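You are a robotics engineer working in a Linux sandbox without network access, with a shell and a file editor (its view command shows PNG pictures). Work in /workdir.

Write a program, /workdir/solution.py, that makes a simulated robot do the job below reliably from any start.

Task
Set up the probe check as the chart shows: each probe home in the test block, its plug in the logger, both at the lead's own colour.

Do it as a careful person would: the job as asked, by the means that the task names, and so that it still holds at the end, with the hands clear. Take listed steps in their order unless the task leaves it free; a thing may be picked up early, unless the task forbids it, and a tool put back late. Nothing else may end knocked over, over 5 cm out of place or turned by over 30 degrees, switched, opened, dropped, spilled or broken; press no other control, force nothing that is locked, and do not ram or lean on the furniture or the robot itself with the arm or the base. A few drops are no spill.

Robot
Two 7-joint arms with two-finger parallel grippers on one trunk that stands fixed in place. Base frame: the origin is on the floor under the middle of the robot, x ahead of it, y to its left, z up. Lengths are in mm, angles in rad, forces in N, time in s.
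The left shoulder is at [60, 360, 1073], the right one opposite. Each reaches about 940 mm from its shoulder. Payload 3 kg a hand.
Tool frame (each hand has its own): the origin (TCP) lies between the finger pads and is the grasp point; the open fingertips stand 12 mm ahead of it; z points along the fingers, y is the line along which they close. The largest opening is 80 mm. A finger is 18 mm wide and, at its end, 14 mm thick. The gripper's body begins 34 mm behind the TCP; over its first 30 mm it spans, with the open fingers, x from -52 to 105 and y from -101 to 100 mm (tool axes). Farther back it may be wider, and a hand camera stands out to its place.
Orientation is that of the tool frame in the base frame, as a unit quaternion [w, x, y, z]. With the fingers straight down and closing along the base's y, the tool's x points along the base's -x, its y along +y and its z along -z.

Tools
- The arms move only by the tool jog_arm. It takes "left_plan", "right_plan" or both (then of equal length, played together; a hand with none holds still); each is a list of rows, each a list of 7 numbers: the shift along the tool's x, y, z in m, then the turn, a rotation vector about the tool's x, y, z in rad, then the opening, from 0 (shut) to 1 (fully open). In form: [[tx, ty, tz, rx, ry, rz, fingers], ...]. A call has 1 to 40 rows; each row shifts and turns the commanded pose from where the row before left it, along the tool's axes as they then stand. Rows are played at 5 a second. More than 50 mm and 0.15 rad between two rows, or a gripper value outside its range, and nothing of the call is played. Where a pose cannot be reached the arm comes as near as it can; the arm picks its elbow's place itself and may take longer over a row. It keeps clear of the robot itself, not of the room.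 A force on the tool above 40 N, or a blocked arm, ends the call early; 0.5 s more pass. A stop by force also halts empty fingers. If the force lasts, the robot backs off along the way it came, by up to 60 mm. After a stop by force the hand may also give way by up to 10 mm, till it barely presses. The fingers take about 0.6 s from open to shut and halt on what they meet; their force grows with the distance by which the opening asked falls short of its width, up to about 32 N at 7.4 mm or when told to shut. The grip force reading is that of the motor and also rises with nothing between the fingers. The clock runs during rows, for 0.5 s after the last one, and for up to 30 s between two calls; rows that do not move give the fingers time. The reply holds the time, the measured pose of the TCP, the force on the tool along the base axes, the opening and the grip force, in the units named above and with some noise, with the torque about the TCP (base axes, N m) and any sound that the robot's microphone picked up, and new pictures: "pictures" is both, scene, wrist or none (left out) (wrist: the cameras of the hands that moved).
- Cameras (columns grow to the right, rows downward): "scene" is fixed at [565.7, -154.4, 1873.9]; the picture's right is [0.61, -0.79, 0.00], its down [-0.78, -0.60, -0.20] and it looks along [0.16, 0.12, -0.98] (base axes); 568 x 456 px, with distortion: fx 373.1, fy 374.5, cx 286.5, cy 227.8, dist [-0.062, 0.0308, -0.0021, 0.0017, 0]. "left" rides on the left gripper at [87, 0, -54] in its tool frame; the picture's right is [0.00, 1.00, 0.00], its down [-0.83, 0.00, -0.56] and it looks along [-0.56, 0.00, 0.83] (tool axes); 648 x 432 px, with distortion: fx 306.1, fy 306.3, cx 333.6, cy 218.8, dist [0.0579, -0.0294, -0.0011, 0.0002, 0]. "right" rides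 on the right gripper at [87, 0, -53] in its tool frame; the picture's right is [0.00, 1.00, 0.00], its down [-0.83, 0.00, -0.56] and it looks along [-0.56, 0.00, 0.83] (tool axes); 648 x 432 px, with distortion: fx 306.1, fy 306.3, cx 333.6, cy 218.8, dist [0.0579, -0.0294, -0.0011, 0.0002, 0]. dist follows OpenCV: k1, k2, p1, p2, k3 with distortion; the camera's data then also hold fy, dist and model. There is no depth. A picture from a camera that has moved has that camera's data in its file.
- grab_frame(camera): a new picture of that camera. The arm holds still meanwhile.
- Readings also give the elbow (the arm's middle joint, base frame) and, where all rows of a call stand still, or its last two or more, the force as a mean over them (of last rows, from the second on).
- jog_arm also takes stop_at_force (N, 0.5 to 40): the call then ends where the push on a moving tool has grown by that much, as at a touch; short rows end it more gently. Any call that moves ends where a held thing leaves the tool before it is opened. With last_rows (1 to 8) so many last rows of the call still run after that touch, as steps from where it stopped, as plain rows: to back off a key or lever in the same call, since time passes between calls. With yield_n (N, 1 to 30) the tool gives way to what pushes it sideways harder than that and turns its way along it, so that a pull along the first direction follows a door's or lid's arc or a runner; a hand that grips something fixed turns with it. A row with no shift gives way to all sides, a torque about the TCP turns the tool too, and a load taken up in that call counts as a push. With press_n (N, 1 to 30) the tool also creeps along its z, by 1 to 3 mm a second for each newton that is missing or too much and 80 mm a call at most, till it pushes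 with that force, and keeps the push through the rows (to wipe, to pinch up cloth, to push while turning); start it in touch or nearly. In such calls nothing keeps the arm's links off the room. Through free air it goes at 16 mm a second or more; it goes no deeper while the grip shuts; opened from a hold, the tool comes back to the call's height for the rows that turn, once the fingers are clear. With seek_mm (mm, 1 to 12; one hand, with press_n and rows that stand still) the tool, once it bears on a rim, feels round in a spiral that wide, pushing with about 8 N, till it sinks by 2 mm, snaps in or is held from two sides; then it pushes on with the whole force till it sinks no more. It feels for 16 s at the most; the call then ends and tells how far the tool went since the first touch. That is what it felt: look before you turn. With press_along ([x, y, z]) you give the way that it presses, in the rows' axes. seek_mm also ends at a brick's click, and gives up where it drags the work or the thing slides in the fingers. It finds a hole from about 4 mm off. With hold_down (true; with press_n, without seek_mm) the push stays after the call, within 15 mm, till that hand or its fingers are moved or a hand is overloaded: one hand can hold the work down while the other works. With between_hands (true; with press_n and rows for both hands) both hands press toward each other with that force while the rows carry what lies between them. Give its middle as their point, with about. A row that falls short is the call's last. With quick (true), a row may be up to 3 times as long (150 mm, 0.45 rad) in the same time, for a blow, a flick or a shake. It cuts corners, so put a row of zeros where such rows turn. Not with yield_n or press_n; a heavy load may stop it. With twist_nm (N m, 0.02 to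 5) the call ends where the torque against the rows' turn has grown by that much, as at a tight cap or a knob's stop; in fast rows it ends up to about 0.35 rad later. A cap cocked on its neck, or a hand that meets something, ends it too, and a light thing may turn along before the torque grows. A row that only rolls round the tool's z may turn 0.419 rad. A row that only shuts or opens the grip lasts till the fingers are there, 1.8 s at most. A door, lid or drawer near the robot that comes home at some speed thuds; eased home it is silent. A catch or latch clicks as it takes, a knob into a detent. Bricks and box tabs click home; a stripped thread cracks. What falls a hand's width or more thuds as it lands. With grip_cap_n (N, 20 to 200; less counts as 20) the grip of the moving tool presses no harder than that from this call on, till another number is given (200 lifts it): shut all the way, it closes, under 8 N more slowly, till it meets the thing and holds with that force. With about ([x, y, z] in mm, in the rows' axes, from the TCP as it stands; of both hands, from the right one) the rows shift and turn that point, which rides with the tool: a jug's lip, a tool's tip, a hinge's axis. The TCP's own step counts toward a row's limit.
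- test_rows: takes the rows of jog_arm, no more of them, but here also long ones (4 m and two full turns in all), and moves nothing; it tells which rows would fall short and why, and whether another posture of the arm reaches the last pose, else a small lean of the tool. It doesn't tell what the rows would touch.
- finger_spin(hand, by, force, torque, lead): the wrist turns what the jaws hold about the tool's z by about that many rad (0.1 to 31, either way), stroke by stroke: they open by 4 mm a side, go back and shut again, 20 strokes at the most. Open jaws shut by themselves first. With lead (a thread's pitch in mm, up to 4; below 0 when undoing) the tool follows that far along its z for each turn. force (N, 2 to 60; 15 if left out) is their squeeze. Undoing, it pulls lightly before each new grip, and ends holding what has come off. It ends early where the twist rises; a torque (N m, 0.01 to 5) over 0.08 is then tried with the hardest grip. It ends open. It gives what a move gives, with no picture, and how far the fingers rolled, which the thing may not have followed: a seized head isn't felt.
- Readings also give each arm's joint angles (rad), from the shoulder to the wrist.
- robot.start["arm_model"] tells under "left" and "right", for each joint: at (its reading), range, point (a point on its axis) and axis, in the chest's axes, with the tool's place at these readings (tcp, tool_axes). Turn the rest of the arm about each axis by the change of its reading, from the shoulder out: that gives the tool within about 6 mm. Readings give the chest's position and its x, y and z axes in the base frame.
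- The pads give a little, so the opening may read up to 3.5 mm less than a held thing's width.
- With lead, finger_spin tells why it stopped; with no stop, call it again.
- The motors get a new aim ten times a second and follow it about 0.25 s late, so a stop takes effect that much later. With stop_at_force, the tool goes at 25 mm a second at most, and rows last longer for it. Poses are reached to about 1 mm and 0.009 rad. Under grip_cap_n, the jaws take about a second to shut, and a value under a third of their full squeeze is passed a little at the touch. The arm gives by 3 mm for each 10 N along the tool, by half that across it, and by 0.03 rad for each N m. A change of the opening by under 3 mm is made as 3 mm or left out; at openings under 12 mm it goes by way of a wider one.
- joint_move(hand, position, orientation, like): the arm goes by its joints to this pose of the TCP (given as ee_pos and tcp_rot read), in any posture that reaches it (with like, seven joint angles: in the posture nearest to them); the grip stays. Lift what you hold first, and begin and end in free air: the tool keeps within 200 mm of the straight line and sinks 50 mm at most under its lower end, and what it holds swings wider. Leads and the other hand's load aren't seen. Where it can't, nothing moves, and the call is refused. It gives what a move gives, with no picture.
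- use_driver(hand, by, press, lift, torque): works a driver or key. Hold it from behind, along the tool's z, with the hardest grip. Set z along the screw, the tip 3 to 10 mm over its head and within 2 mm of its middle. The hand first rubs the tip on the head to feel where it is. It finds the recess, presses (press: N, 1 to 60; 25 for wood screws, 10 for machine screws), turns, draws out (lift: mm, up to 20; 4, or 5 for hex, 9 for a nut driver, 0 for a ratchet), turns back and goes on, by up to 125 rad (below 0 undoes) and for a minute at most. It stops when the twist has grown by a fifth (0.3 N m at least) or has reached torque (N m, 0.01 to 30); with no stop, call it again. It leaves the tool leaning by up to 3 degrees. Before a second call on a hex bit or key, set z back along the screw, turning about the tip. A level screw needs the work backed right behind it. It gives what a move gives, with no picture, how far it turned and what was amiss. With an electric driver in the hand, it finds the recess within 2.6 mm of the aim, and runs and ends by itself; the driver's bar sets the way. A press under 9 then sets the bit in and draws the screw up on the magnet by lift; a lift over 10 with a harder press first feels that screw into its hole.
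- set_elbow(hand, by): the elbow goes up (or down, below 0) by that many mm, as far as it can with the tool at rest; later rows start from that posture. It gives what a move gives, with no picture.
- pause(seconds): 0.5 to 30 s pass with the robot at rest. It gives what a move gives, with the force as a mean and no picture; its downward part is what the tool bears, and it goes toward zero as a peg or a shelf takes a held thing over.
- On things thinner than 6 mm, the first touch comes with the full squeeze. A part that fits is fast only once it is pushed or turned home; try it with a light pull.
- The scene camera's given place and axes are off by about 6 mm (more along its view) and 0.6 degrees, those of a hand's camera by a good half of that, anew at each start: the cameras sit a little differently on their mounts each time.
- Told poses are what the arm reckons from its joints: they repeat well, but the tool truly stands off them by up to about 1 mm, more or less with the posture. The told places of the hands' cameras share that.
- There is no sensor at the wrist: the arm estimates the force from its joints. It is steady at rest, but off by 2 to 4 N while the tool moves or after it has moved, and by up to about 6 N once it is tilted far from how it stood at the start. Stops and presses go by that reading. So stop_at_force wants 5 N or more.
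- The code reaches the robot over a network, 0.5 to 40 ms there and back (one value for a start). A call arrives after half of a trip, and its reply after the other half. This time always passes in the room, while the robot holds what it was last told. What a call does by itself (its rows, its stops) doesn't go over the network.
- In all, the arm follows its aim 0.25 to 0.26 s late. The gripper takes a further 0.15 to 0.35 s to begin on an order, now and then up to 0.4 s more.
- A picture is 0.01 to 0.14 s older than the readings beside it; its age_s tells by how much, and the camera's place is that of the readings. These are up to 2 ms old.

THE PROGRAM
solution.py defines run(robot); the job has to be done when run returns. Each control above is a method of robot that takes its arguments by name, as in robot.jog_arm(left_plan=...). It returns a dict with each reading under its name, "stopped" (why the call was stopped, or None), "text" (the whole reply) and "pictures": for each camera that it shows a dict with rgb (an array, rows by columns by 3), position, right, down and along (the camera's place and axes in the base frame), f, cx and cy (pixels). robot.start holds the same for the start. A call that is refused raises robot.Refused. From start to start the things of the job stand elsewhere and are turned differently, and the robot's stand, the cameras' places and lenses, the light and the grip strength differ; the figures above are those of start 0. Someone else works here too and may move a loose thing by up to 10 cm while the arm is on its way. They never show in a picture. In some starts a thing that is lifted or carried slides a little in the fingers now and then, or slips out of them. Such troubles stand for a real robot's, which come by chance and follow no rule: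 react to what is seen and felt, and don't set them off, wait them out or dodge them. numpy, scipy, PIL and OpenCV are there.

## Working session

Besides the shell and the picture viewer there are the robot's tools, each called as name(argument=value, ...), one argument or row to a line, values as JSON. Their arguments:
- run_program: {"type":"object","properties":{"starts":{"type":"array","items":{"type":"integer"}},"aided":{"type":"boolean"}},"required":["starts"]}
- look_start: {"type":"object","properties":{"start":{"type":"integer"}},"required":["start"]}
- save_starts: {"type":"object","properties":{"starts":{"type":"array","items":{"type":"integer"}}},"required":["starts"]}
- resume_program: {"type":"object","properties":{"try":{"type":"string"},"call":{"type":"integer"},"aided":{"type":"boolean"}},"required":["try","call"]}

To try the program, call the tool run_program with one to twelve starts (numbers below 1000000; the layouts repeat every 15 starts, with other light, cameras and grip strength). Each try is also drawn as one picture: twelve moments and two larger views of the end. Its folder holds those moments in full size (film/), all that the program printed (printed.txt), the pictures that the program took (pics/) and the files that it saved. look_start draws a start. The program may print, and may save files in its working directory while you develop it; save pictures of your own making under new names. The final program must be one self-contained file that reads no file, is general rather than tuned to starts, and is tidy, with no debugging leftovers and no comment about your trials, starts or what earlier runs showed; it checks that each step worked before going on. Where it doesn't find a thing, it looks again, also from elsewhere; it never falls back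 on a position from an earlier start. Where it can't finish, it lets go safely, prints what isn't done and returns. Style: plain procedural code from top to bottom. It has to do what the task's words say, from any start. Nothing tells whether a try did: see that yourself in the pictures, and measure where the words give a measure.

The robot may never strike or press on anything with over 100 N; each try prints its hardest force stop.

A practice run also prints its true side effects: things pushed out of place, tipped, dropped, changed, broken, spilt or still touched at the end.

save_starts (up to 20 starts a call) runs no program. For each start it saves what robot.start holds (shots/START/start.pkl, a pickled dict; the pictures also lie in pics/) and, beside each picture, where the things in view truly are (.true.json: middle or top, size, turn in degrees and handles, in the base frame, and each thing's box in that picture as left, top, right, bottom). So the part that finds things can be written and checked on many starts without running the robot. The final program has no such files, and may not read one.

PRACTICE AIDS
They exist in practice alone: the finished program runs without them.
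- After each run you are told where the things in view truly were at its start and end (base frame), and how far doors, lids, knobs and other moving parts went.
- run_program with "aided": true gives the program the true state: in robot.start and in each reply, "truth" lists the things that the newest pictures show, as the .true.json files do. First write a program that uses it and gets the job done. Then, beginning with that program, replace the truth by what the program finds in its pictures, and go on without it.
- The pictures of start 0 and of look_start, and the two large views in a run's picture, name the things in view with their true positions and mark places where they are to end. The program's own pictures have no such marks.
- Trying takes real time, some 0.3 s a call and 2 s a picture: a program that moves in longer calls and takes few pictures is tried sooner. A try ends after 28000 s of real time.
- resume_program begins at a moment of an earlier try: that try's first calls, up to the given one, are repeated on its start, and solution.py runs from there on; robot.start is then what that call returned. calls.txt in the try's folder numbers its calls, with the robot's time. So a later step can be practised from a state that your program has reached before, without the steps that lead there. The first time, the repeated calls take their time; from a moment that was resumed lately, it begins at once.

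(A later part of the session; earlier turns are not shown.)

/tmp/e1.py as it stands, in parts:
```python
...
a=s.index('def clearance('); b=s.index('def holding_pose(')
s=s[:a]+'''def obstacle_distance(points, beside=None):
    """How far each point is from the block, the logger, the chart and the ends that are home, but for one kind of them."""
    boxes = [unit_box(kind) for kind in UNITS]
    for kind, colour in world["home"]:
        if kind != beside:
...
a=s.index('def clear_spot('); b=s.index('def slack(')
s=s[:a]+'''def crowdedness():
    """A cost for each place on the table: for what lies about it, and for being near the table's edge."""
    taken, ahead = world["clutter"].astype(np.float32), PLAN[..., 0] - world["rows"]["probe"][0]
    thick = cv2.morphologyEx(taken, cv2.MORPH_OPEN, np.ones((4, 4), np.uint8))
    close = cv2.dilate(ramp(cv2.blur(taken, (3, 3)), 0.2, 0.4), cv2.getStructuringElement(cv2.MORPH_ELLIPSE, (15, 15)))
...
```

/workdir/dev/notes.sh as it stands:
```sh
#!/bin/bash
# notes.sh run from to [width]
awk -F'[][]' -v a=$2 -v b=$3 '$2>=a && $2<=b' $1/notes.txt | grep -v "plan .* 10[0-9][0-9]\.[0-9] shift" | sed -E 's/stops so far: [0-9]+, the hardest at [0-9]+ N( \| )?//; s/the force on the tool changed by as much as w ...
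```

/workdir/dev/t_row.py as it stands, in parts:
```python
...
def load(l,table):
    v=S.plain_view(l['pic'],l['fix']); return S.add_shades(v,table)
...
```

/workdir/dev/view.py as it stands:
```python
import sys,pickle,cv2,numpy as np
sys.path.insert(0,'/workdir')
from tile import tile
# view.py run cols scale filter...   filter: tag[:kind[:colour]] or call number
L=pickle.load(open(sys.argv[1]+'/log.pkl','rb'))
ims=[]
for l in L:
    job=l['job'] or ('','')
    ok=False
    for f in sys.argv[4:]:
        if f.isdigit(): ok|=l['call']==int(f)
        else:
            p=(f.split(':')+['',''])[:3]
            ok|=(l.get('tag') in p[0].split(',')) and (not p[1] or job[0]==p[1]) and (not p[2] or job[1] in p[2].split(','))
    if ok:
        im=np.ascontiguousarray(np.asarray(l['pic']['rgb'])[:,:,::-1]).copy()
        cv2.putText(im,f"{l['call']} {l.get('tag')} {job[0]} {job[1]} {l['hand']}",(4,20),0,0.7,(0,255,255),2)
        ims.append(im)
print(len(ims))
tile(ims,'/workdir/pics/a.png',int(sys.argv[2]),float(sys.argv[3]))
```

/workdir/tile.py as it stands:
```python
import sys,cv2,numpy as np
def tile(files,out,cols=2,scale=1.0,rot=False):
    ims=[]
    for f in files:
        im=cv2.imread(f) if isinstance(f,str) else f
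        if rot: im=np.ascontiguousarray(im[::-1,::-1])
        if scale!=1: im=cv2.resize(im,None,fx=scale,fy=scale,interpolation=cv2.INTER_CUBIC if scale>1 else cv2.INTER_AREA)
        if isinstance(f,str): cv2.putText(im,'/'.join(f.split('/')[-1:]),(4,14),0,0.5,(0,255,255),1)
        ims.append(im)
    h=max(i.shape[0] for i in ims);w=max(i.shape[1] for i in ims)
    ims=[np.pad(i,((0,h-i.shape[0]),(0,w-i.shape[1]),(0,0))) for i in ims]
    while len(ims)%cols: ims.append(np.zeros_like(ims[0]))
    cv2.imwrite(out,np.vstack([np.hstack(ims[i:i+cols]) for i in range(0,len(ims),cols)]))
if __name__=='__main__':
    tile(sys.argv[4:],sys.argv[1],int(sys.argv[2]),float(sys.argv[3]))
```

run_program(
  starts=[62,68],
  aided=true,
)

```text
start 62: the program ran to its end; ended at 902 s after 369 calls; force stops 0; side effects: none; picture: runs/025_start62/film.png
truly, at the start (base frame, mm): red lead middle [762.0, 364.0, 743.0]; red probe middle [730.0, 235.0, 747.0], turned -6.0 degrees; red plug middle [770.0, 251.0, 746.0], turned -6.0 degrees; blue lead middle [832.0, -366.0, 743.0]; blue probe middle [826.0, -233.0, 747.0], turned 174.0 degrees; blue plug middle [862.0, -257.0, 746.0], turned -6.0 degrees; green lead middle [534.0, 311.0, 743.0]; green probe middle [550.0, 178.0, 747.0], turned -164.0 degrees; green plug middle [583.0, 209.0, 746.0], turned -164.0 degrees; yellow lead middle [630.0, -251.0, 743.0]; yellow probe middle [601.0, -121.0, 747.0], turned -176.0 degrees; yellow plug middle [641.0, -138.0, 746.0], turned 4.0 degrees; white lead middle [877.0, 364.0, 743.0]; white probe middle [862.0, 232.0, 747.0], turned -177.0 degrees; white plug middle [903.0, 254.0, 746.0], turned 3.0 degrees; brown lead middle [750.0, -361.0, 743.0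]
truly, at the end (base frame, mm): red lead middle [539.0, 197.0, 745.0]; red probe middle [662.0, 106.0, 762.0], turned 92.0 degrees; red plug middle [617.0, 338.0, 747.0], turned 137.0 degrees; blue lead middle [541.0, 119.0, 761.0]; blue probe middle [663.0, 74.0, 762.0], turned 91.0 degrees; blue plug middle [639.0, 205.0, 747.0], turned 131.0 degrees; green lead middle [532.0, 133.0, 744.0]; green probe middle [663.0, 42.0, 762.0], turned -90.0 degrees; green plug middle [598.0, 279.0, 747.0], turned 140.0 degrees; yellow lead middle [532.0, 96.0, 750.0]; yellow probe middle [664.0, 10.0, 762.0], turned 91.0 degrees; yellow plug middle [606.0, 233.0, 747.0], turned 138.0 degrees; white lead middle [555.0, -118.0, 754.0]; white probe middle [664.0, -22.0, 762.0], turned 91.0 degrees; white plug middle [669.0, -198.0, 747.0], turned 69.0 degrees; brown lead middle [569.0, -155.0, 747.0]
Not home: red plug, blue plug, green plug, yellow plug, white plug, brown plug, purple plug, orange plug

start 68: the program ran to its end; ended at 894 s after 368 calls; force stops 0; side effects: none; picture: runs/025_start68/film.png
truly, at the start (base frame, mm): red lead middle [744.0, 351.0, 743.0]; red probe middle [719.0, 220.0, 747.0], turned -3.0 degrees; red plug middle [758.0, 239.0, 746.0], turned -3.0 degrees; blue lead middle [844.0, -341.0, 743.0]; blue probe middle [843.0, -208.0, 747.0], turned 172.0 degrees; blue plug middle [878.0, -233.0, 746.0], turned -8.0 degrees; green lead middle [616.0, 230.0, 743.0]; green probe middle [573.0, 120.0, 747.0], turned 148.0 degrees; green plug middle [619.0, 114.0, 746.0], turned -32.0 degrees; yellow lead middle [642.0, -316.0, 743.0]; yellow probe middle [640.0, -183.0, 747.0], turned 173.0 degrees; yellow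 plug middle [675.0, -208.0, 746.0], turned -7.0 degrees; white lead middle [819.0, 362.0, 743.0]; white probe middle [855.0, 233.0, 747.0], turned -155.0 degrees; white plug middle [885.0, 270.0, 746.0], turned 25.0 degrees; brown lead middle [712.0, -388.0, 743.0]
truly, at the end (base frame, mm): red lead middle [551.0, 185.0, 746.0]; red probe middle [674.0, 94.0, 762.0], turned 92.0 degrees; red plug middle [629.0, 327.0, 747.0], turned 139.0 degrees; blue lead middle [545.0, 133.0, 750.0]; blue probe middle [675.0, 62.0, 762.0], turned 91.0 degrees; blue plug middle [640.0, 234.0, 747.0], turned 122.0 degrees; green lead middle [566.0, 100.0, 745.0]; green probe middle [675.0, 30.0, 762.0], turned -89.0 degrees; green plug middle [680.0, 196.0, 747.0], turned 99.0 degrees; yellow lead middle [530.0, 76.0, 744.0]; yellow probe middle [675.0, -2.0, 762.0], turned 91.0 degrees; yellow plug middle [582.0, 221.0, 747.0], turned 141.0 degrees; white lead middle [555.0, -124.0, 752.0]; white probe middle [676.0, -34.0, 762.0], turned 91.0 degrees; white plug middle [660.0, -206.0, 747.0], turned 73.0 degrees; brown lead middle [582.0, -173.0, 746.0]
Not home: red plug, blue plug, green plug, yellow plug, white plug, brown plug, purple plug, orange plug
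```

```bash
cd /workdir; python dev/sum.py runs/025*; python - <<'E'
import pickle,sys,cv2,numpy as np
sys.path.insert(0,'/workdir')
from tile import tile
ims=[]
for run in ('025_start62','025_start68'):
    L=pickle.load(open('runs/'+run+'/log.pkl','rb'))
    for i,l in enumerate(L):
        if l.get('tag')=='above':
            for m in L[i:i+2]:
                im=np.ascontiguousarray(np.asarray(m['pic']['rgb'])[:,:,::-1]).copy()
                cv2.putText(im,f"{run[-2:]} {m['call']} {m.get('tag')} {m['job'][1]}",(4,20),0,0.7,(0,255,255),2); ims.append(im)
tile(ims,'pics/a.png',4,0.62)
E
```

```text
## runs/025_start62
19@64 probe green: h spot[596,286],1.2 st e6 SNAP41 o-1.0
56@150 probe yellow: h h spot[598,200],2.2 rest2,572,-4 h st e6 SNAP41 o-1.0
107@274 probe orange: h spot[626,-356],0.4 st e6 SNAP41 o-0.5
144@358 probe purple: h spot[608,-256],1.2 rest2,572,-76 h st e6 SNAP40 o-1.0
194@472 probe brown: h spot[682,-272],1.2 st e5 SNAP41 o-1.5
230@547 probe red: h spot[602,350],0.4 st e6 SNAP41 o-1.0
267@637 probe blue: h spot[660,208],2.8 rest5,566,-28 h st e6 SNAP41 o-1.0
317@765 probe white: h spot[668,-200],2.5 rest2,572,-22 h st e5 SNAP41 o-0.5
368@898 survey :
## runs/025_start68
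19@66 probe green: h spot[670,192],2.3 st e6 SNAP40 o-1.0
56@150 probe yellow: h spot[586,218],2.6 rest2,584,-16 h st e6 SNAP40 o-0.5
105@266 probe orange: h spot[612,-376],0.3 st e6 SNAP40 o-0.5
142@350 probe purple: h spot[610,-254],1.6 rest2,584,-88 h st e6 SNAP40 o-0.5
191@464 probe red: h spot[612,338],0.3 st e7 SNAP41 o-1.0
228@543 probe brown: h spot[684,-290],1.0 st e5 SNAP40 o-1.0
265@630 probe blue: h spot[636,232],2.7 rest4,578,68 h st e7 SNAP41 o-1.0
316@758 probe white: h H? spot[658,-210],2.4 rest2,578,-40 h st e6 SNAP40 o-1.0
367@890 survey :
```

View /workdir/pics/a.png

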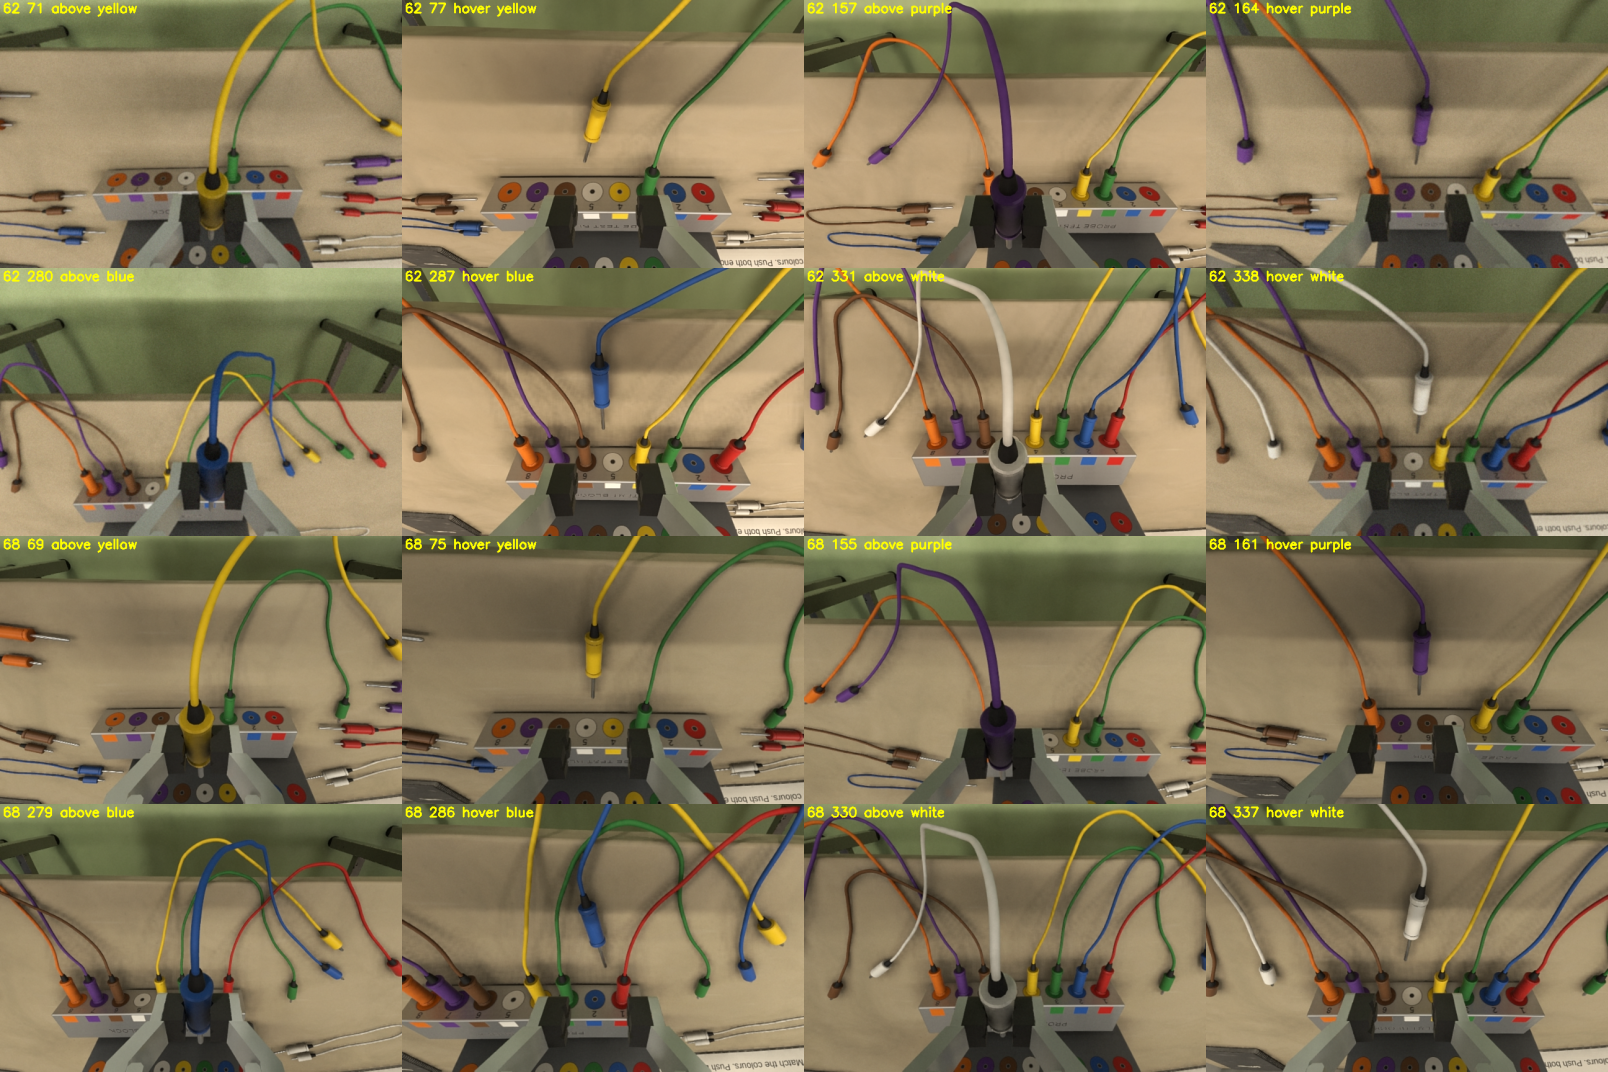

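```bash
cd /workdir && for s in 61 63 66 67 70 72 73; do python dev/sum.py runs/024_start$s | grep -Ev "^[0-9]+@[0-9]+ (probe [a-z]+: h spot\S+( R\?)*( e[4-7] ! left 1[2-4].0 o2[4-8].[05]( R\?)*)? st( R\?)* e[4-7] SNAP(39|4[0-2]) o-?[01].[05]|plug [a-z]+: h( ! swing)? st( R\?)* e[4-7] SNAP1[3-6] o-?[01].[05]|survey :|check :( o-?[012].[05]){16})$" | cut -c1-300; grep -m3 "limit at" runs/024_start$s/notes.txt | cut -c1-200 | sed -E 's/ +/ /g'; done
```

```text
## runs/024_start61
19@56 probe orange: h spot[590,-358],1.1 st e6 F4047 SNAP42 o-1.5
148@350 probe purple: h spot[616,-250],1.2 e6 ! left 13.0 o25.0 F40175 st e6 SNAP39 o0.5
512@1291 plug yellow: h ! aside 68.0 [-5. 16. 0. h st e5 SNAP15 o0.0
[47] r 123.8 [ 637.3 -111.8 769.4] [ 0.1 8.1 -0.4] err [-1.4 -0.3 -0.3] F [-2.5, -0.8, -1.6] o 12.2 stops so far: 1, the hardest at 40 N | stopped in row 2 (left hand): the force on the tool pa
[175] r 433.0 [616.1 -81.4 767.7] [ 1.3 15.4 -0.5] err F [-2.4, -1.7, -0.1] o 12.2 stops so far: 2, the hardest at 40 N | stopped in row 1 (right hand): the force on the tool passed its limit at
## runs/024_start63
148@349 probe yellow: h h spot[592,270],2.9 e6 ! left 14.0 o26.0 st e6 SNAP44 o-1.0
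204@488 probe red: h spot[602,446],0.4 st e5 F40236 SNAP43 o-1.0
278@667 probe white: h spot[682,-128],1.7 e6 ! left 13.0 o26.0 st e5 SNAP43 o-1.0
392@980 plug blue: h ! aside 66.0 [16. -3. 0. h ! swing st e6 SNAP16 o-0.5
504@1271 plug yellow: h ! aside 30.0 [ -5. -25. 0. h st e5 SNAP16 o-0.5
537@1355 plug purple: h st e2 e5 SNAP15 o-0.5
[236] l 566.7 [658.9 201.7 769.8] [-2.9 9.6 -0.2] err [ 1. -0.3 0. ] F [3.4, 0.2, -2.9] o 12.2 heard: snap | stops so far: 1, the hardest at 40 N | stopped in row 2 (right hand): the force on 
## runs/024_start66
234@558 probe brown: h F40240 spot[664,-344],0.8 st e5 SNAP40 o-0.5
[240] r 584.7 [ 727.9 -281.6 754.9] [97.8 12.1 -0.3] err [-0.1 0.3 0.3] F [0.0, -0.3, 3.5] o 24.5 stops so far: 1, the hardest at 40 N | stopped in row 6 (right hand): the force on the tool pa
## runs/024_start67
19@58 probe green: h spot[588,382],1.8 st e6 SNAP43 o-1.0
541@1366 plug yellow: h ! aside 96.0 [-1. 17. 0. h st e5 SNAP15 o0.0
## runs/024_start70
## runs/024_start72
108@260 probe green: h ! refused False 12.7 reach128 h ! aside 230.0 [21. -3. 0. h ! refused True 17.2 h spot[726,436],1.9 h spot[572,142],5.3 st e7 SNAP40 o0.0
463@1170 plug white: h ! aside 111.0 [ 2. -22. 0. h st e5 SNAP15 o0.0
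573@1447 plug green: h ! aside 85.0 [14. -5. 0. h st e5 SNAP15 o-1.0
## runs/024_start73
389@945 plug blue: h ! swing st e6 SNAP17 o0.0
415@1015 plug white: h ! aside 44.0 [ 9. 11. 0. h st e5 SNAP15 o-0.5
```

```bash
cd /workdir && dev/notes.sh runs/024_start75 382 446 190 | grep -v "offset\|row " | cut -c1-175; dev/notes.sh runs/024_start66 234 243 190
```

```text
[382] r 865.7 [643.9 -33.8 825.6] [8.1 11.8 -0.1] err [-0.3 -0.2 -0.3] F [0.5, 3.5, -2.4] o 50.4 
[382] in socket white probe -0.5 [0. 0.] [661. -31.17 763.1] 0.88
[382] ===== probe blue 865.7
[383] r 869.7 [389.1 -448.8 1030.6] [-0.2 0.3 0.3] err [-0.9 1.2 0.6] F [0.4, 2.4, -2.4] o 50.4 
[384] l 872.6 [641.5 228.6 970.4] [0.3 -11.9 0.] err [1.5 1.1 0.4] F [0.7, 1.0, 1.0] o 80.1 
[385] l 880.0 [389.5 450.1 1029.2] [0.1 0.3 -0.5] err [-0.5 0.1 -0.8] F [0.6, -1.8, -0.7] o 80.1 
[386] r 883.4 [759.4 -166.1 939.9] [-0. -10.1 -0.1] err [-0.6 1.1 -0.1] F [-1.0, 2.0, -2.7] o 50.4 
[387] r 885.0 [759.4 -166.3 939.9] [-0. -10. -0.2] err F [-0.8, 1.3, -2.0] o 80.1 
[388] r 887.3 [619.9 -233.5 969.7] [0.1 -9.9 0.4] err [-0.1 -1. -0.3] F [0.8, 2.7, -2.2] o 80.1 
[389] r 888.5 [620.3 -233.2 969.8] [0.1 -10.1 0.2] err F [-0.1, 2.7, -2.7] o 80.1 
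[390] r 890.4 [749.7 -273. 970.5] [0.1 -10. 0.] err [-0.3 -0.5 0.5] F [-2.1, 1.9, -2.4] o 80.1 
[391] r 891.6 [749.5 -273. 970.1] [0.1 -9.9 -0.1] err F [-1.7, 2.4, -1.7] o 80.1 
[392] r 900.8 [760.5 -159.5 970.9] [0.1 -9.9 0.] err [0.5 0.3 0.9] F [-1.6, 3.4, -1.5] o 80.1 
[393] r 901.9 [760.4 -159.4 970.3] [0.1 -9.9 0.] err F [-1.5, 3.0, -1.7] o 80.1 
[393] plan right 17.0 shift 0.0 slant -30 [53. 24. 0.] open 31 depth 14.9 room 10 spare 12 False
[393] plan right 13.6 shift 0.0 slant -30 [52. 18. 0.] open 31 depth 13.9 room 19 spare 5 False
[393] plan right 13.6 shift 0.0 slant -30 [60. 18. 0.] open 31 depth 13.9 room 19 spare 5 False
[393] plan right 12.5 shift 0.0 slant -30 [54. 18. 0.] open 31 depth 13.9 room 19 spare 11 False
[393] plan right 10.3 shift 0.0 slant 0 [-12. 18. 0.] open 20 depth 13.9 room 19 spare 12 False
[394] r 912.3 [865.6 -256.6 835.3] [51.7 18.1 0.1] err [-0.7 -0.2 -0.7] F [-0.7, 3.0, -3.4] o 31.1 
[394] hover [884.54 -232.59 742. 1.48 0.]
[394] plan right 15.7 shift 0.0 slant -45 [40. 18. 0.] open 40 depth 13.9 room 17 spare 13 False
[394] spot [816. -372. 743.] 2.0
[395] r 915.4 [866.9 -247.2 810.3] [39.5 17.9 -0.2] err [-0.1 -0.1 0.] F [-0.2, 1.7, -3.2] o 39.2 
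[396] r 916.7 [876.1 -239.4 774.] [40. 17.8 0.2] err [0.1 0.3 -0.1] F [-0.6, 3.2, -2.9] o 39.2 
[398] r 920.0 [880.5 -236. 756.4] [39.5 17.8 0.3] err [0.1 0.7 0.1] F [0.0, 4.4, -3.3] o 0.3 
[399] r 921.6 [880.5 -236. 756.4] [39.5 17.8 0.3] err F [0.2, 4.5, -3.3] o 20.4 
[400] r 922.9 [868.8 -246.1 803.1] [39.3 17.8 0.3] err [-0.1 -0.1 -0.9] F [-0.5, 2.8, -3.3] o 20.4 
[401] r 926.6 [758.5 -159.1 940.5] [0.2 -9.9 -0.1] err [-1.5 0.7 0.5] F [-1.9, 2.0, -2.1] o 20.4 
[402] r 928.5 [759. -159.5 940.2] [0.2 -9.9 -0.1] err F [-2.1, 2.2, -1.7] o 79.8 
[403] r 930.8 [619.6 -232.7 969.] [0.2 -9.8 0.] err [-0.4 -0.2 -1.] F [-0.4, 3.4, -3.1] o 79.8 
[404] r 931.9 [619.4 -232.4 969.8] [-0.4 -9.9 -0.1] err F [-1.0, 3.2, -2.9] o 79.8 
[405] r 937.8 [760.2 -155.4 970.] [0.2 -9.9 0.] err [0.2 1.1 0.] F [-0.5, 2.0, -2.6] o 79.8 
[406] r 938.9 [760.2 -155.8 969.9] [0.2 -9.8 0.] err F [-0.8, 2.4, -2.4] o 79.8 
[406] plan right 23.6 shift 0.0 slant -15 [61. 24. -4.] open 20 depth 16.6 room 9 spare 8 False
[406] plan right 16.1 shift 0.0 slant -30 [41. 18. 0.] open 26 depth 13.9 room 6 spare 8 False
[406] plan right 5.6 shift 0.0 slant 0 [88. 0. 0.] open 20 depth 11.0 room 38 spare 6 False
[406] plan right 5.6 shift 0.0 slant 0 [106. 0. 0.] open 20 depth 11.0 room 38 spare 6 False
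[407] r 948.8 [850.3 -311.5 837.6] [87.9 0.1 0.2] err [-0.6 0.6 -0.4] F [-1.0, 3.5, -1.2] o 30.5 
[407] hover [849.45 -316.5 742. 1.52 0.]
[407] plan right 4.8 shift 0.0 slant 0 [87. 0. 0.] open 20 depth 11.0 room 38 spare 8 False
[407] spot [812. -462. 743.] 1.9
[408] r 951.9 [849.7 -317. 810.6] [87.4 -0.1 0.1] err [0.2 -0.5 -0.4] F [-1.8, 2.8, -3.2] o 20.4 
[409] r 953.2 [849.3 -316.3 773.8] [87.4 -0.1 0.1] err [-0.2 0.2 0.8] F [0.9, 2.9, -2.2] o 20.4 
[411] r 956.5 [849.1 -316.3 754.] [87.2 0.2 -0.1] err [0.3 0. 0.] F [-0.7, 2.7, -3.0] o 1.7 
[412] r 965.0 [818.4 -436.9 821.] [87.2 -0.2 0.2] err [6.4 25.1 58.] F [0.0, 3.9, -2.0] o 1.7 
[413] r 968.9 [811.9 -460.2 763.2] [87.4 -0.2 0.2] err [-0.1 1.8 0.2] F [0.4, 2.0, -1.9] o 1.7 
[414] r 970.0 [811.9 -460.3 763.2] [87.4 -0.2 0.2] err F [0.4, 1.6, -2.0] o 1.7 
[415] r 971.6 [811.9 -460.3 763.2] [87.4 -0.2 0.2] err F [0.4, 1.7, -2.0] o 19.6 
[416] r 972.9 [812.1 -460.5 813.1] [87.2 -0.2 0.1] err [0.1 -0.3 -0.1] F [-0.1, 2.7, -2.6] o 19.6 
[417] r 977.4 [758.7 -309. 940.6] [0.2 -10.1 0.] err [-1.3 0.3 0.6] F [-0.7, 1.8, -1.8] o 19.6 
[418] r 979.3 [759.6 -309.2 940.9] [0.2 -10. 0.] err F [-0.6, 1.8, -2.9] o 80.1 
[418] plan right 3.0 shift 1.0 slant 0 [80. 12. 0.] open 25 depth 7.5 room 29 spare 26 True
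[419] r 988.0 [834.9 -314.2 837.6] [79.8 12.1 0.1] err [-0.6 -0. -0.2] F [-0.2, 2.1, -3.7] o 30.5 
[419] hover [837.95 -293.61 747.3 1.38 0.]
[419] plan right 8.3 shift 5.0 slant 30 [109. 6. -4.] open 37 depth 8.9 room 33 spare 25 True
[419] crowd 0.0 False
[420] r 993.9 [837.1 -296.9 815.8] [109.1 6. -4.2] err [0.4 0.2 0.2] F [-1.6, 1.6, -3.1] o 37.5 
[421] r 995.2 [837.7 -292.2 777.2] [108.4 5.9 -3.7] err [-0.2 0.2 -0.7] F [0.3, 2.3, -3.5] o 37.5 
[422] r 996.9 [838.3 -289.9 756.6] [108.6 6.1 -4.2] err [-0.3 -0.1 0.5] F [-0.3, 2.3, -3.4] o 37.5 
[423] r 998.6 [838.3 -289.9 756.5] [109.2 6.2 -4.2] err F [-0.5, 3.0, -2.8] o 13.4 
[424] r 1000.8 [838.1 -292. 815.9] [109.2 6.2 -4.2] err [0.5 0.4 -0.4] F [-0.8, 3.0, -4.7] o 13.4 
[424] hold [11.5 0.25 7.75] yaw 0.03 pitch 6.56 share 0.89
[424] spot [656. 212. 743.] 2.1
[425] r 1009.3 [835.2 -308.7 1240.3] [3.7 43.1 0.] err [-0.1 0.1 0.3] F [1.6, 3.0, -3.6] o 13.4 
[426] r 1017.9 [695.7 276.3 1239.1] [44.9 52.8 -0.1] err [2.5 1. -0.9] F [1.0, 3.4, -4.0] o 13.4 
[427] r 1021.6 [621.3 226.2 1070.4] [46.5 48.1 -0.4] err [0.4 -0.2 0.4] F [1.4, 5.1, -3.9] o 13.4 
[428] r 1024.7 [565.9 64.6 889.4] [0.5 11.7 -0.4] err [-1.4 0.8 -0.6] F [0.8, 4.8, -2.4] o 13.4 
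[429] r 1026.9 [603. 57.8 785.7] [7.6 12.1 0.2] err [0.6 0.4 0.2] F [-0.6, 4.1, -2.5] o 13.4 
[430] r 1029.0 [602.5 56.6 756.7] [7.6 12. 0.2] err [0.1 -0.8 1.2] F [0.7, 2.4, 0.6] o 13.4 
[431] r 1030.3 [602.2 56.4 755.1] [7.6 12. 0.2] err F [-0.6, 3.0, -2.2] o 23.5 
[432] r 1031.7 [591.8 54.1 804.2] [7.6 12. 0.2] err [-0.1 -0.7 0.2] F [0.7, 3.5, -3.7] o 23.5 
[433] r 1033.6 [602.1 57.3 940.1] [0.4 -10. -0.2] err [-0.7 1. 0.1] F [-1.5, 2.2, -3.3] o 23.5 
[434] r 1035.3 [602. 57.4 940.2] [-0. -10.1 -0.2] err F [0.1, 2.4, -2.5] o 79.5 
[434] plan left 0.0 shift 1.0 slant 0 [7. 12. 0.] open 25 depth 7.5 room 16 spare 204 True
[434] plan right 2.0 shift 1.0 slant 0 [7. 12. 0.] open 25 depth 7.5 room 16 spare 156 True
[435] r 1042.9 [391.7 -451.2 1027.6] [0.3 0. 0.3] err [1.7 -1.2 -2.4] F [0.3, 2.8, -4.1] o 79.5 
[436] l 1046.8 [576.2 45. 837.2] [6.6 11.7 0.1] err [-0.2 0.3 -0.6] F [-0.5, -0.7, 1.6] o 30.5 
[436] hover [594.46 44.56 747.3 0.09 0.]
[436] plan left 2.6 shift 1.0 slant 0 [5. 12. 0.] open 25 depth 7.5 room 16 spare 204 True
[436] plan right 4.6 shift 1.0 slant 0 [5. 12. 0.] open 25 depth 7.5 room 16 spare 157 True
[436] crowd 77.0 False
[436] ! aside 77.0 [5. 16. 0.] 4.0 [13.5 5.46]
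[437] l 1052.5 [595.9 44.4 816.6] [5.4 0.1 0.1] err [0.4 -0.3 0.] F [-0.1, -0.2, -0.4] o 24.4 
[438] l 1053.8 [595.1 44.8 779.3] [5.5 0.2 0.1] err [-0.4 0.1 0.7] F [0.1, -2.0, 0.3] o 24.4 
[439] l 1055.6 [595.7 44.3 757.3] [5. -0. -0.5] err [0.2 -0.4 0.7] F [0.0, -0.3, 4.2] o 24.4 
[440] l 1057.1 [595.8 43.9 757.1] [4.9 -0. -0.5] err F [0.0, -0.9, 3.3] o 12.0 
[441] l 1059.4 [599.7 62. 757.1] [5.4 -0.1 0.3] err [-0.3 0.9 -0.5] F [0.3, -0.9, 1.5] o 12.0 
[442] l 1060.9 [599.7 62. 757.1] [5.4 -0.1 0.3] err F [0.3, -1.1, 1.6] o 22.1 
[443] l 1062.2 [599. 62.3 807.2] [5.4 0. 0.3] err [-0.8 0.6 0.1] F [0.2, -0.3, -0.8] o 22.1 
[443] plan left 0.5 shift -3.0 slant 0 [5. 12. 0.] open 25 depth 7.5 room 12 spare 212 True
[443] plan right 2.5 shift -3.0 slant 0 [5. 12. 0.] open 25 depth 7.5 room 12 spare 147 True
[444] l 1067.9 [577.4 58.8 837.8] [5.1 11.9 -0.3] err [0.5 -0.2 0.] F [-0.3, -0.5, 1.8] o 30.0 
[444] hover [598.4 59.1 747.3 0.09 0.]
[444] plan left 1.5 shift 1.0 slant 0 [5. 12. 0.] open 25 depth 7.5 room 9 spare 208 True
[444] plan right 3.5 shift 1.0 slant 0 [5. 12. 0.] open 25 depth 7.5 room 9 spare 145 True
[445] l 1074.0 [585.8 57.6 813.7] [5.1 12.1 0.2] err [0.4 -0.4 0.4] F [-0.3, -0.5, 0.7] o 24.9 
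[446] l 1075.3 [593.1 58.8 775.3] [5.1 12.1 0.2] err [-0.2 0.2 -0.8] F [-1.2, -0.9, 2.0] o 24.9 
[234] l 557.9 [648.3 47.6 825.7] [-0.5 11.8 0.2] err [-0.3 -0.6 -0.3] F [-0.3, 0.6, -2.4] o 50.4 
[234] row (([0.16, 0.23, -0.21, 0.]), 230)
[234] in socket red probe -1.0 [0. 0.] [666.33 48.3 762.95] 1.04
[234] ===== probe brown 557.9
[235] l 561.9 [389.6 450.7 1029.8] [0. 0.3 -0.3] err [-0.4 0.7 -0.2] F [0.5, 1.6, -1.2] o 50.4 
[236] r 564.6 [639.5 -303. 968.8] [0.1 -12.2 -0.2] err [-0.5 0.9 -1.2] F [0.9, -1.9, -0.2] o 80.0 
[236] plan right 0.2 shift 1.0 slant 0 [95. 12. 0.] open 25 depth 7.5 room 29 spare 122 True
[237] r 576.2 [731.2 -305.1 838.3] [94.8 12.1 -0.3] err [0.2 -0.6 0.5] F [0.5, -2.5, -0.6] o 30.6 
[237] hover [727.95 -281.33 747.3 1.71 0.]
[237] plan right 0.2 shift 1.0 slant 0 [98. 12. 0.] open 25 depth 7.5 room 29 spare 122 True
[237] crowd 0.0 False
[238] r 581.6 [729.2 -293.7 813.7] [97.7 11.9 0.2] err [-0.5 0.5 0.4] F [-1.3, 0.0, 1.4] o 24.5 
[239] r 582.9 [728.6 -286.5 775.5] [97.7 11.9 0.2] err [-0. -0.1 -0.6] F [1.2, -0.2, 0.6] o 24.5 
[240] r 584.7 [727.9 -281.6 754.9] [97.8 12.1 -0.3] err [-0.1 0.3 0.3] F [0.0, -0.3, 3.5] o 24.5 stopped in row 6 (right hand): the force on the tool passed its limit at 40 N (the readings a
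[241] r 586.5 [727.8 -281.6 754.9] [97.8 12.1 -0.3] err F [0.9, -0.7, -0.1] o 12.5 
[242] r 588.6 [728.4 -285.6 814.7] [97.8 12.1 -0.3] err [0.1 0.2 0.2] F [1.8, -0.5, -0.2] o 12.5 
[242] hold [4.84 0.73 5.57] yaw -0.08 pitch 11.31 share 0.82
[242] spot [664. -344. 743.] 0.8
[243] r 596.1 [817.6 -286.1 1240.2] [5.7 40.7 0.2] err [1.1 -0. 0.2] F [1.7, -0.9, 0.1] o 12.5 
```

```bash
cd /workdir && grep -E "^\[(384|385|387|389|391)\] plan" runs/024_start75/notes.txt | cut -c1-140; python dev/view.py runs/024_start75 3 0.8 387 391 394 402 407 418
```

```text
[391] plan left 1005.8 shift -3.0 slant 0 [90. 18.  0.] open 25 depth 8.3 room 10 spare -214 True
[391] plan right 1007.8 shift -3.0 slant 0 [90. 18.  0.] open 25 depth 8.3 room 10 spare -39 True
[391] plan left 1005.8 shift -3.0 slant 0 [90. 18.  0.] open 25 depth 8.3 room 10 spare -214 True
[391] plan right 1007.8 shift -3.0 slant 0 [90. 18.  0.] open 25 depth 8.3 room 10 spare -39 True
6
```

View /workdir/pics/a.png

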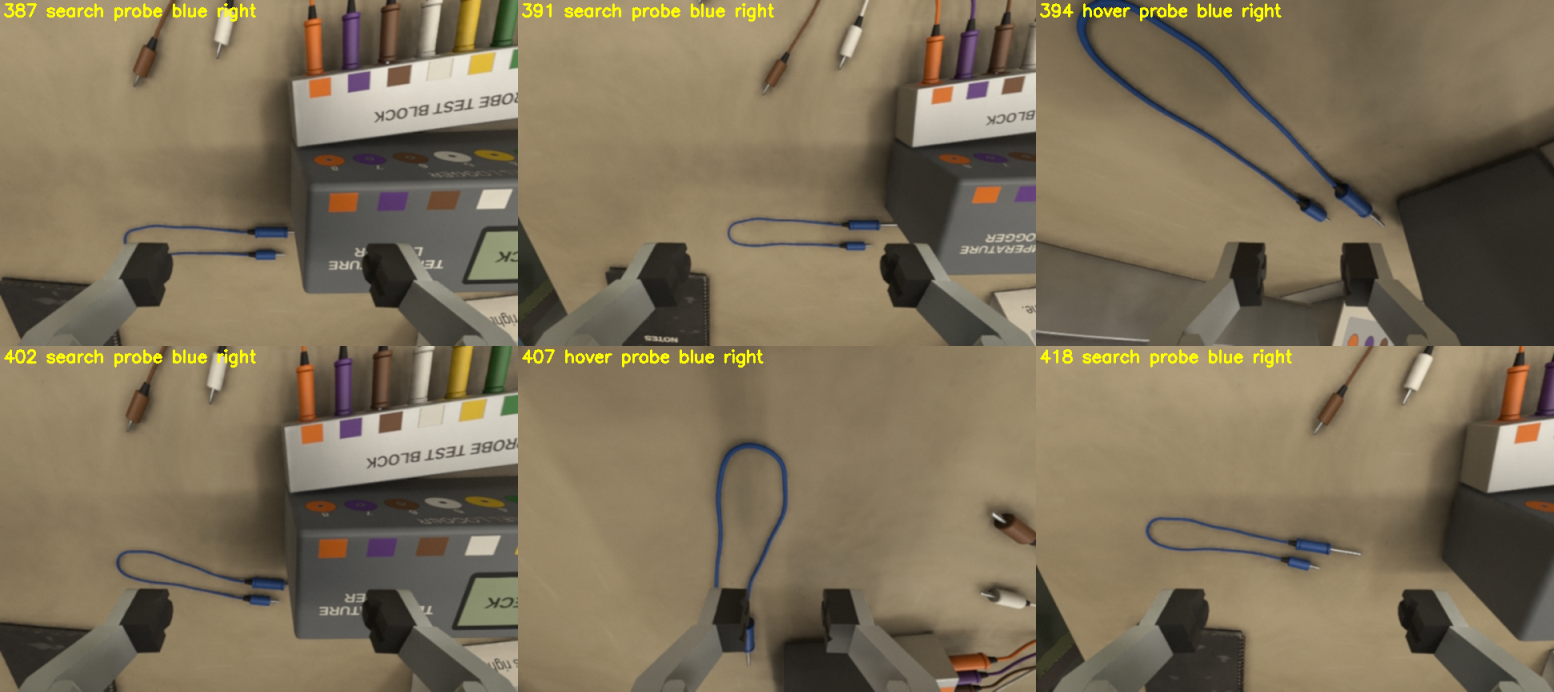

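```bash
cd /workdir && for r in runs/01[5-9]_start{0,30,45,60}; do [ -f $r/notes.txt ] && python dev/sum.py $r | grep -E "##|probe blue" | cut -c1-200; done; python - <<'E'
import json,glob
for f in glob.glob('shots/0/*.true.json')+glob.glob('shots/0/pics/*.true.json'):
    d=json.load(open(f))
    d=d if isinstance(d,list) else d.get('things',d)
    print(f,[(t['name'],t.get('centre') or t.get('middle')) for t in d if 'blue' in t['name'] or 'logger' in t['name']])
E
grep -E "^\[(384|385|387|389)\]" runs/024_start75/notes.txt | cut -c1-140; python dev/view.py runs/024_start75 2 0.8 19 18 387
```

```text
## runs/016_start30
320@696 probe blue:
## runs/017_start45
347@773 probe blue: h spot[802,-350],2.0 h spot[586,210],6.0 R? R? R? e7 ! left 14.0 o25.0 R? st e5 SNAP40 o-1.5
## runs/018_start60
325@776 probe blue: h spot[826,-390],1.9 h spot[564,304],5.1 e5 ! left 14.0 o25.0 st e5 SNAP42 o-1.0
shots/0/pics/000_scene.true.json [('blue lead', [903.0, -278.0, 743.0]), ('blue probe', [884.0, -146.0, 747.0]), ('blue plug', [922.0, -167.0, 746.0])]
shots/0/pics/000_right.true.json [('blue lead', [903.0, -278.0, 743.0]), ('blue probe', [884.0, -146.0, 747.0]), ('blue plug', [922.0, -167.0, 746.0])]
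shots/0/pics/000_left.true.json [('blue lead', [903.0, -278.0, 743.0]), ('blue probe', [884.0, -146.0, 747.0]), ('blue plug', [922.0, -167.0, 746.0])]
[384]     l 872.6 [641.5 228.6 970.4] [  0.3 -11.9   0. ] err [1.5 1.1 0.4] F [0.7, 1.0, 1.0]  o 80.1 stops so far: 5, the hardest at 40 N
[385]     l 880.0 [ 389.5  450.1 1029.2] [ 0.1  0.3 -0.5] err [-0.5  0.1 -0.8] F [0.6, -1.8, -0.7]  o 80.1 stops so far: 5, the hardest at 4
[387]     r 885.0 [ 759.4 -166.3  939.9] [ -0.  -10.   -0.2] err  F [-0.8, 1.3, -2.0]  o 80.1 stops so far: 5, the hardest at 40 N
[389]     r 888.5 [ 620.3 -233.2  969.8] [  0.1 -10.1   0.2] err  F [-0.1, 2.7, -2.7]  o 80.1 stops so far: 5, the hardest at 40 N
3
```

```bash
cd /workdir && dev/notes.sh runs/024_start72 19 19 150; grep "=====" runs/024_start72/notes.txt | head -9; dev/notes.sh runs/024_start72 110 160 170 | grep -v "offset\|row \|plan " | cut -c1-150;  python dev/view.py runs/024_start72 3 0.8 survey,hover,lifted,tugged,search:probe:green
```

```text
[19] r 56.0 [720.3 -285.6 989.5] [0.2 1.9 -0.2] err [0.3 0.1 -0.5] F [-2.8, -1.8, 0.9] o 79.9 
[19] ===== probe orange 56.0
[19] ===== probe orange 56.0
[55] ===== probe purple 136.8
[108] ===== probe green 259.9
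[196] ===== probe yellow 487.2
[249] ===== probe red 615.8
[285] ===== probe brown 703.2
[323] ===== probe white 798.1
[377] ===== probe blue 935.9
[432] ===== survey  1074.2
[110] l 267.3 [639.7 193.8 969.1] [0.3 -12. 0.3] err [-0.3 -0.5 -0.9] F [-0.5, -1.0, 0.9] o 79.5 
[111] l 277.5 [572.1 261. 838.4] [-66.9 12. -0.1] err [0.3 -0.6 0.6] F [1.4, -1.3, 1.1] o 29.7 
[111] hover [580.44 242.21 747.3 5.1 0.]
[111] crowd 98.0 True
[112] l 281.4 [576. 254.2 813.3] [-68.3 12.1 -0.] err [0.4 -0.1 0.] F [1.3, -1.5, 0.9] o 24.6 
[113] l 282.7 [578.1 246.9 775.6] [-68.3 12.1 -0.] err [-0.4 -0.1 -0.5] F [0.8, -1.5, -0.7] o 24.6 
[114] l 284.5 [580.6 242.6 754.9] [-67.9 12. 0.1] err [0.4 -0.1 0.3] F [0.9, -1.1, 1.2] o 24.6 
[115] l 286.2 [580.6 242.6 754.8] [-67.9 12. 0.1] err F [1.0, -1.0, 1.2] o 12.7 
[116] l 288.3 [578.4 246.7 814.3] [-67.9 12. 0.1] err [-0.6 0.3 -0.1] F [0.2, -1.0, 1.5] o 12.7 
[116] hold [2.57 0.96 6.71] yaw 0.74 pitch 11.47 share 0.77
[117] l 292.6 [581.4 242.6 755.5] [-67.9 12. 0.1] err [0.8 0. -0.3] F [1.1, -0.7, 0.6] o 12.7 
[117] ! refused False 12.7
[118] l 294.2 [581.5 242.6 755.5] [-67.9 12. 0.1] err F [1.2, -0.8, 0.8] o 24.8 
[119] l 295.5 [576.7 252.9 804.4] [-67.9 12. 0.1] err [-0.8 0.7 -0.] F [0.8, -1.1, -0.4] o 24.8 
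[120] l 300.4 [591. 242.2 939.9] [0.1 -10. 0.1] err [0.6 -0. -0.1] F [-0.1, 0.2, -0.2] o 24.8 
[121] l 302.4 [591.1 242.1 940.] [0. -10. 0.2] err F [0.0, 0.0, -0.1] o 79.9 
[122] l 303.9 [620.2 174.4 970.4] [0.1 -10.1 -0.2] err [0.2 0.1 0.4] F [0.9, -0.4, -0.6] o 79.9 
[123] l 305.1 [620.1 174.4 970.4] [0.1 -9.9 -0.3] err F [1.0, -0.6, -0.3] o 79.9 
[124] l 307.2 [749.3 215.1 970.2] [-0. -10.2 -0.1] err [-0.7 0.8 0.2] F [0.0, 0.7, 0.6] o 79.9 
[125] l 308.3 [749.7 214.2 969.4] [-0. -10.1 -0.1] err F [0.5, 0.3, 0.4] o 79.9 
[126] l 311.0 [579.9 -4.6 939.7] [0.1 -10.1 0.1] err [-0.1 1.1 -0.3] F [-1.1, -0.5, -0.3] o 79.9 
[127] l 312.2 [579.9 -5.5 940.1] [0.1 -10.1 0.1] err F [-1.3, -0.5, -0.2] o 79.9 
[129] l 315.8 [735.8 14.2 999.8] [0.1 -10. 0.1] err F [-1.3, -1.7, 0.5] o 79.9 
[130] l 319.5 [660.7 254.3 939.8] [-70.3 -9.7 -0.1] err [0.7 0. -0.2] F [0.0, -1.7, 0.2] o 79.9 
[131] l 320.6 [660.7 254.5 940.] [-70.1 -9.7 -0.1] err F [-0.5, -1.6, 0.1] o 79.9 
[132] l 325.5 [576.4 262.9 837.7] [-68.6 11.6 0.] err [-0.3 0.6 -0.1] F [1.1, -1.1, -0.6] o 30.0 
[132] hover [584.7 243.73 747.3 5.13 0.]
[132] crowd 230.0 False
[132] ! aside 230.0 [21. -3. 0.] 5.0 [39.6 39.6]
[133] l 329.5 [585.7 242.6 816.3] [-65.9 0.3 -0.1] err [0.6 -0.2 -0.3] F [-0.3, 0.2, 0.3] o 24.9 
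[134] l 330.9 [585.4 243.5 778.9] [-65.9 -0.1 0.2] err [0.3 0.7 0.3] F [-0.8, -2.0, 1.0] o 24.9 
[135] l 332.6 [584.5 242.5 756.8] [-65.9 -0.1 0.2] err [-0.6 -0.3 0.2] F [-0.6, -0.9, 0.3] o 24.9 
[136] l 338.7 [584.6 242.6 756.9] [-65.9 0.2 -0.3] err F [0.0, -0.9, 0.3] o 13.7 
[138] l 342.5 [606.1 239.8 764.7] [-65.9 -0.1 0.4] err F [1.0, -0.3, 2.8] o 21.6 
[139] l 343.8 [606.1 240.2 813.8] [-66. -0. 0.3] err [0.2 0.6 -0.9] F [0.3, -1.0, -0.2] o 21.6 
[140] l 348.1 [598.3 257.6 837.9] [-66.1 11.8 -0.3] err [0.1 -0.1 0.1] F [-0.5, -1.3, -0.1] o 29.5 
[140] hover [609.61 242.72 747.3 -1.08 0.]
[141] l 351.9 [612.4 251.8 813.5] [-91.7 11.8 -0.1] err [-0.1 -0.5 0.2] F [0.5, -0.8, -0.9] o 37.7 
[142] l 353.2 [612.2 244.6 776.2] [-92.2 12.2 0.4] err [0. 0.2 0.1] F [1.3, -1.1, -0.2] o 37.7 
[143] l 354.9 [612.3 240.6 756.4] [-92.1 11.9 -0.1] err [0.3 0.7 1.8] F [0.3, -1.3, 3.6] o 37.7 
[144] l 361.1 [611.4 240. 756.2] [-92. 11.8 -0.2] err F [-1.7, -1.8, 3.6] o 17.2 
[144] ! refused True 17.2
[145] l 362.6 [612.9 240. 756.2] [-92. 11.7 -0.3] err F [0.6, -1.8, 3.8] o 37.0 
[146] l 363.9 [612.4 250.6 803.9] [-92. 12. 0.] err [-1.1 0.5 -1.3] F [0.6, -1.0, -0.6] o 37.2 
[147] l 367.6 [610.2 242.5 969.] [0.1 -10.3 0.2] err [0.6 -0.2 -1.] F [0.7, 0.8, 0.3] o 37.2 
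[148] l 369.4 [610.3 242.5 969.9] [0. -10. 0.] err F [-0.2, -0.5, 0.7] o 79.9 
[149] l 376.6 [631.1 311.5 837.7] [-110.2 -0. -0.4] err [-0.1 0.7 -0.3] F [-0.3, -1.4, 0.8] o 29.5 
[149] hover [630.81 315.1 742. 1.48 0.]
[149] spot [726. 436. 743.] 1.9
[150] l 378.6 [629.4 315. 810.3] [-95.3 -0.2 -0.] err [-1.4 -0.1 -0.7] F [-1.0, -1.6, -0.9] o 19.5 
[151] l 379.9 [631.3 315.2 773.] [-95.5 0.2 0.3] err [0.5 0.1 0.] F [-0.8, -1.6, -1.0] o 19.5 
[152] l 381.6 [631.4 314.8 752.1] [-95.5 -0. 0.] err [0.6 -0.3 1.1] F [1.1, -1.1, 1.8] o 19.5 
[153] l 383.1 [631.4 314.8 752.1] [-95.5 -0. 0.] err [0. 0. -0.8] F [1.4, -1.0, -0.7] o 1.7 
[154] l 391.7 [708. 413.4 819.4] [-95.5 0. -0.2] err [-18. -22.6 56.4] F [0.4, -1.7, 1.2] o 1.5 
[155] l 395.8 [726.4 436.8 763.8] [-95.5 -0. 0.] err [0.4 0.8 0.8] F [0.2, 0.2, 2.2] o 1.7 
[156] l 396.9 [726.3 436.9 763.9] [-95.5 -0. 0.] err F [0.2, 0.1, 2.0] o 1.5 
[157] l 398.7 [726.3 436.9 763.9] [-95.5 -0. 0.] err F [0.3, 0.1, 2.0] o 19.6 
[158] l 400.0 [725.5 436.4 813.6] [-95.5 -0. 0.] err [-0.8 -0.5 -0.3] F [0.1, 0.6, 0.0] o 19.6 
[159] l 404.0 [679.4 339.3 939.9] [0.3 -10.1 -0.1] err [1.6 -0.1 -0.1] F [-0.5, 0.2, 0.9] o 19.6 
[160] l 406.0 [679. 339.7 940.1] [0.3 -10.1 -0.1] err F [0.4, 0.0, 1.1] o 79.7 
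17
```

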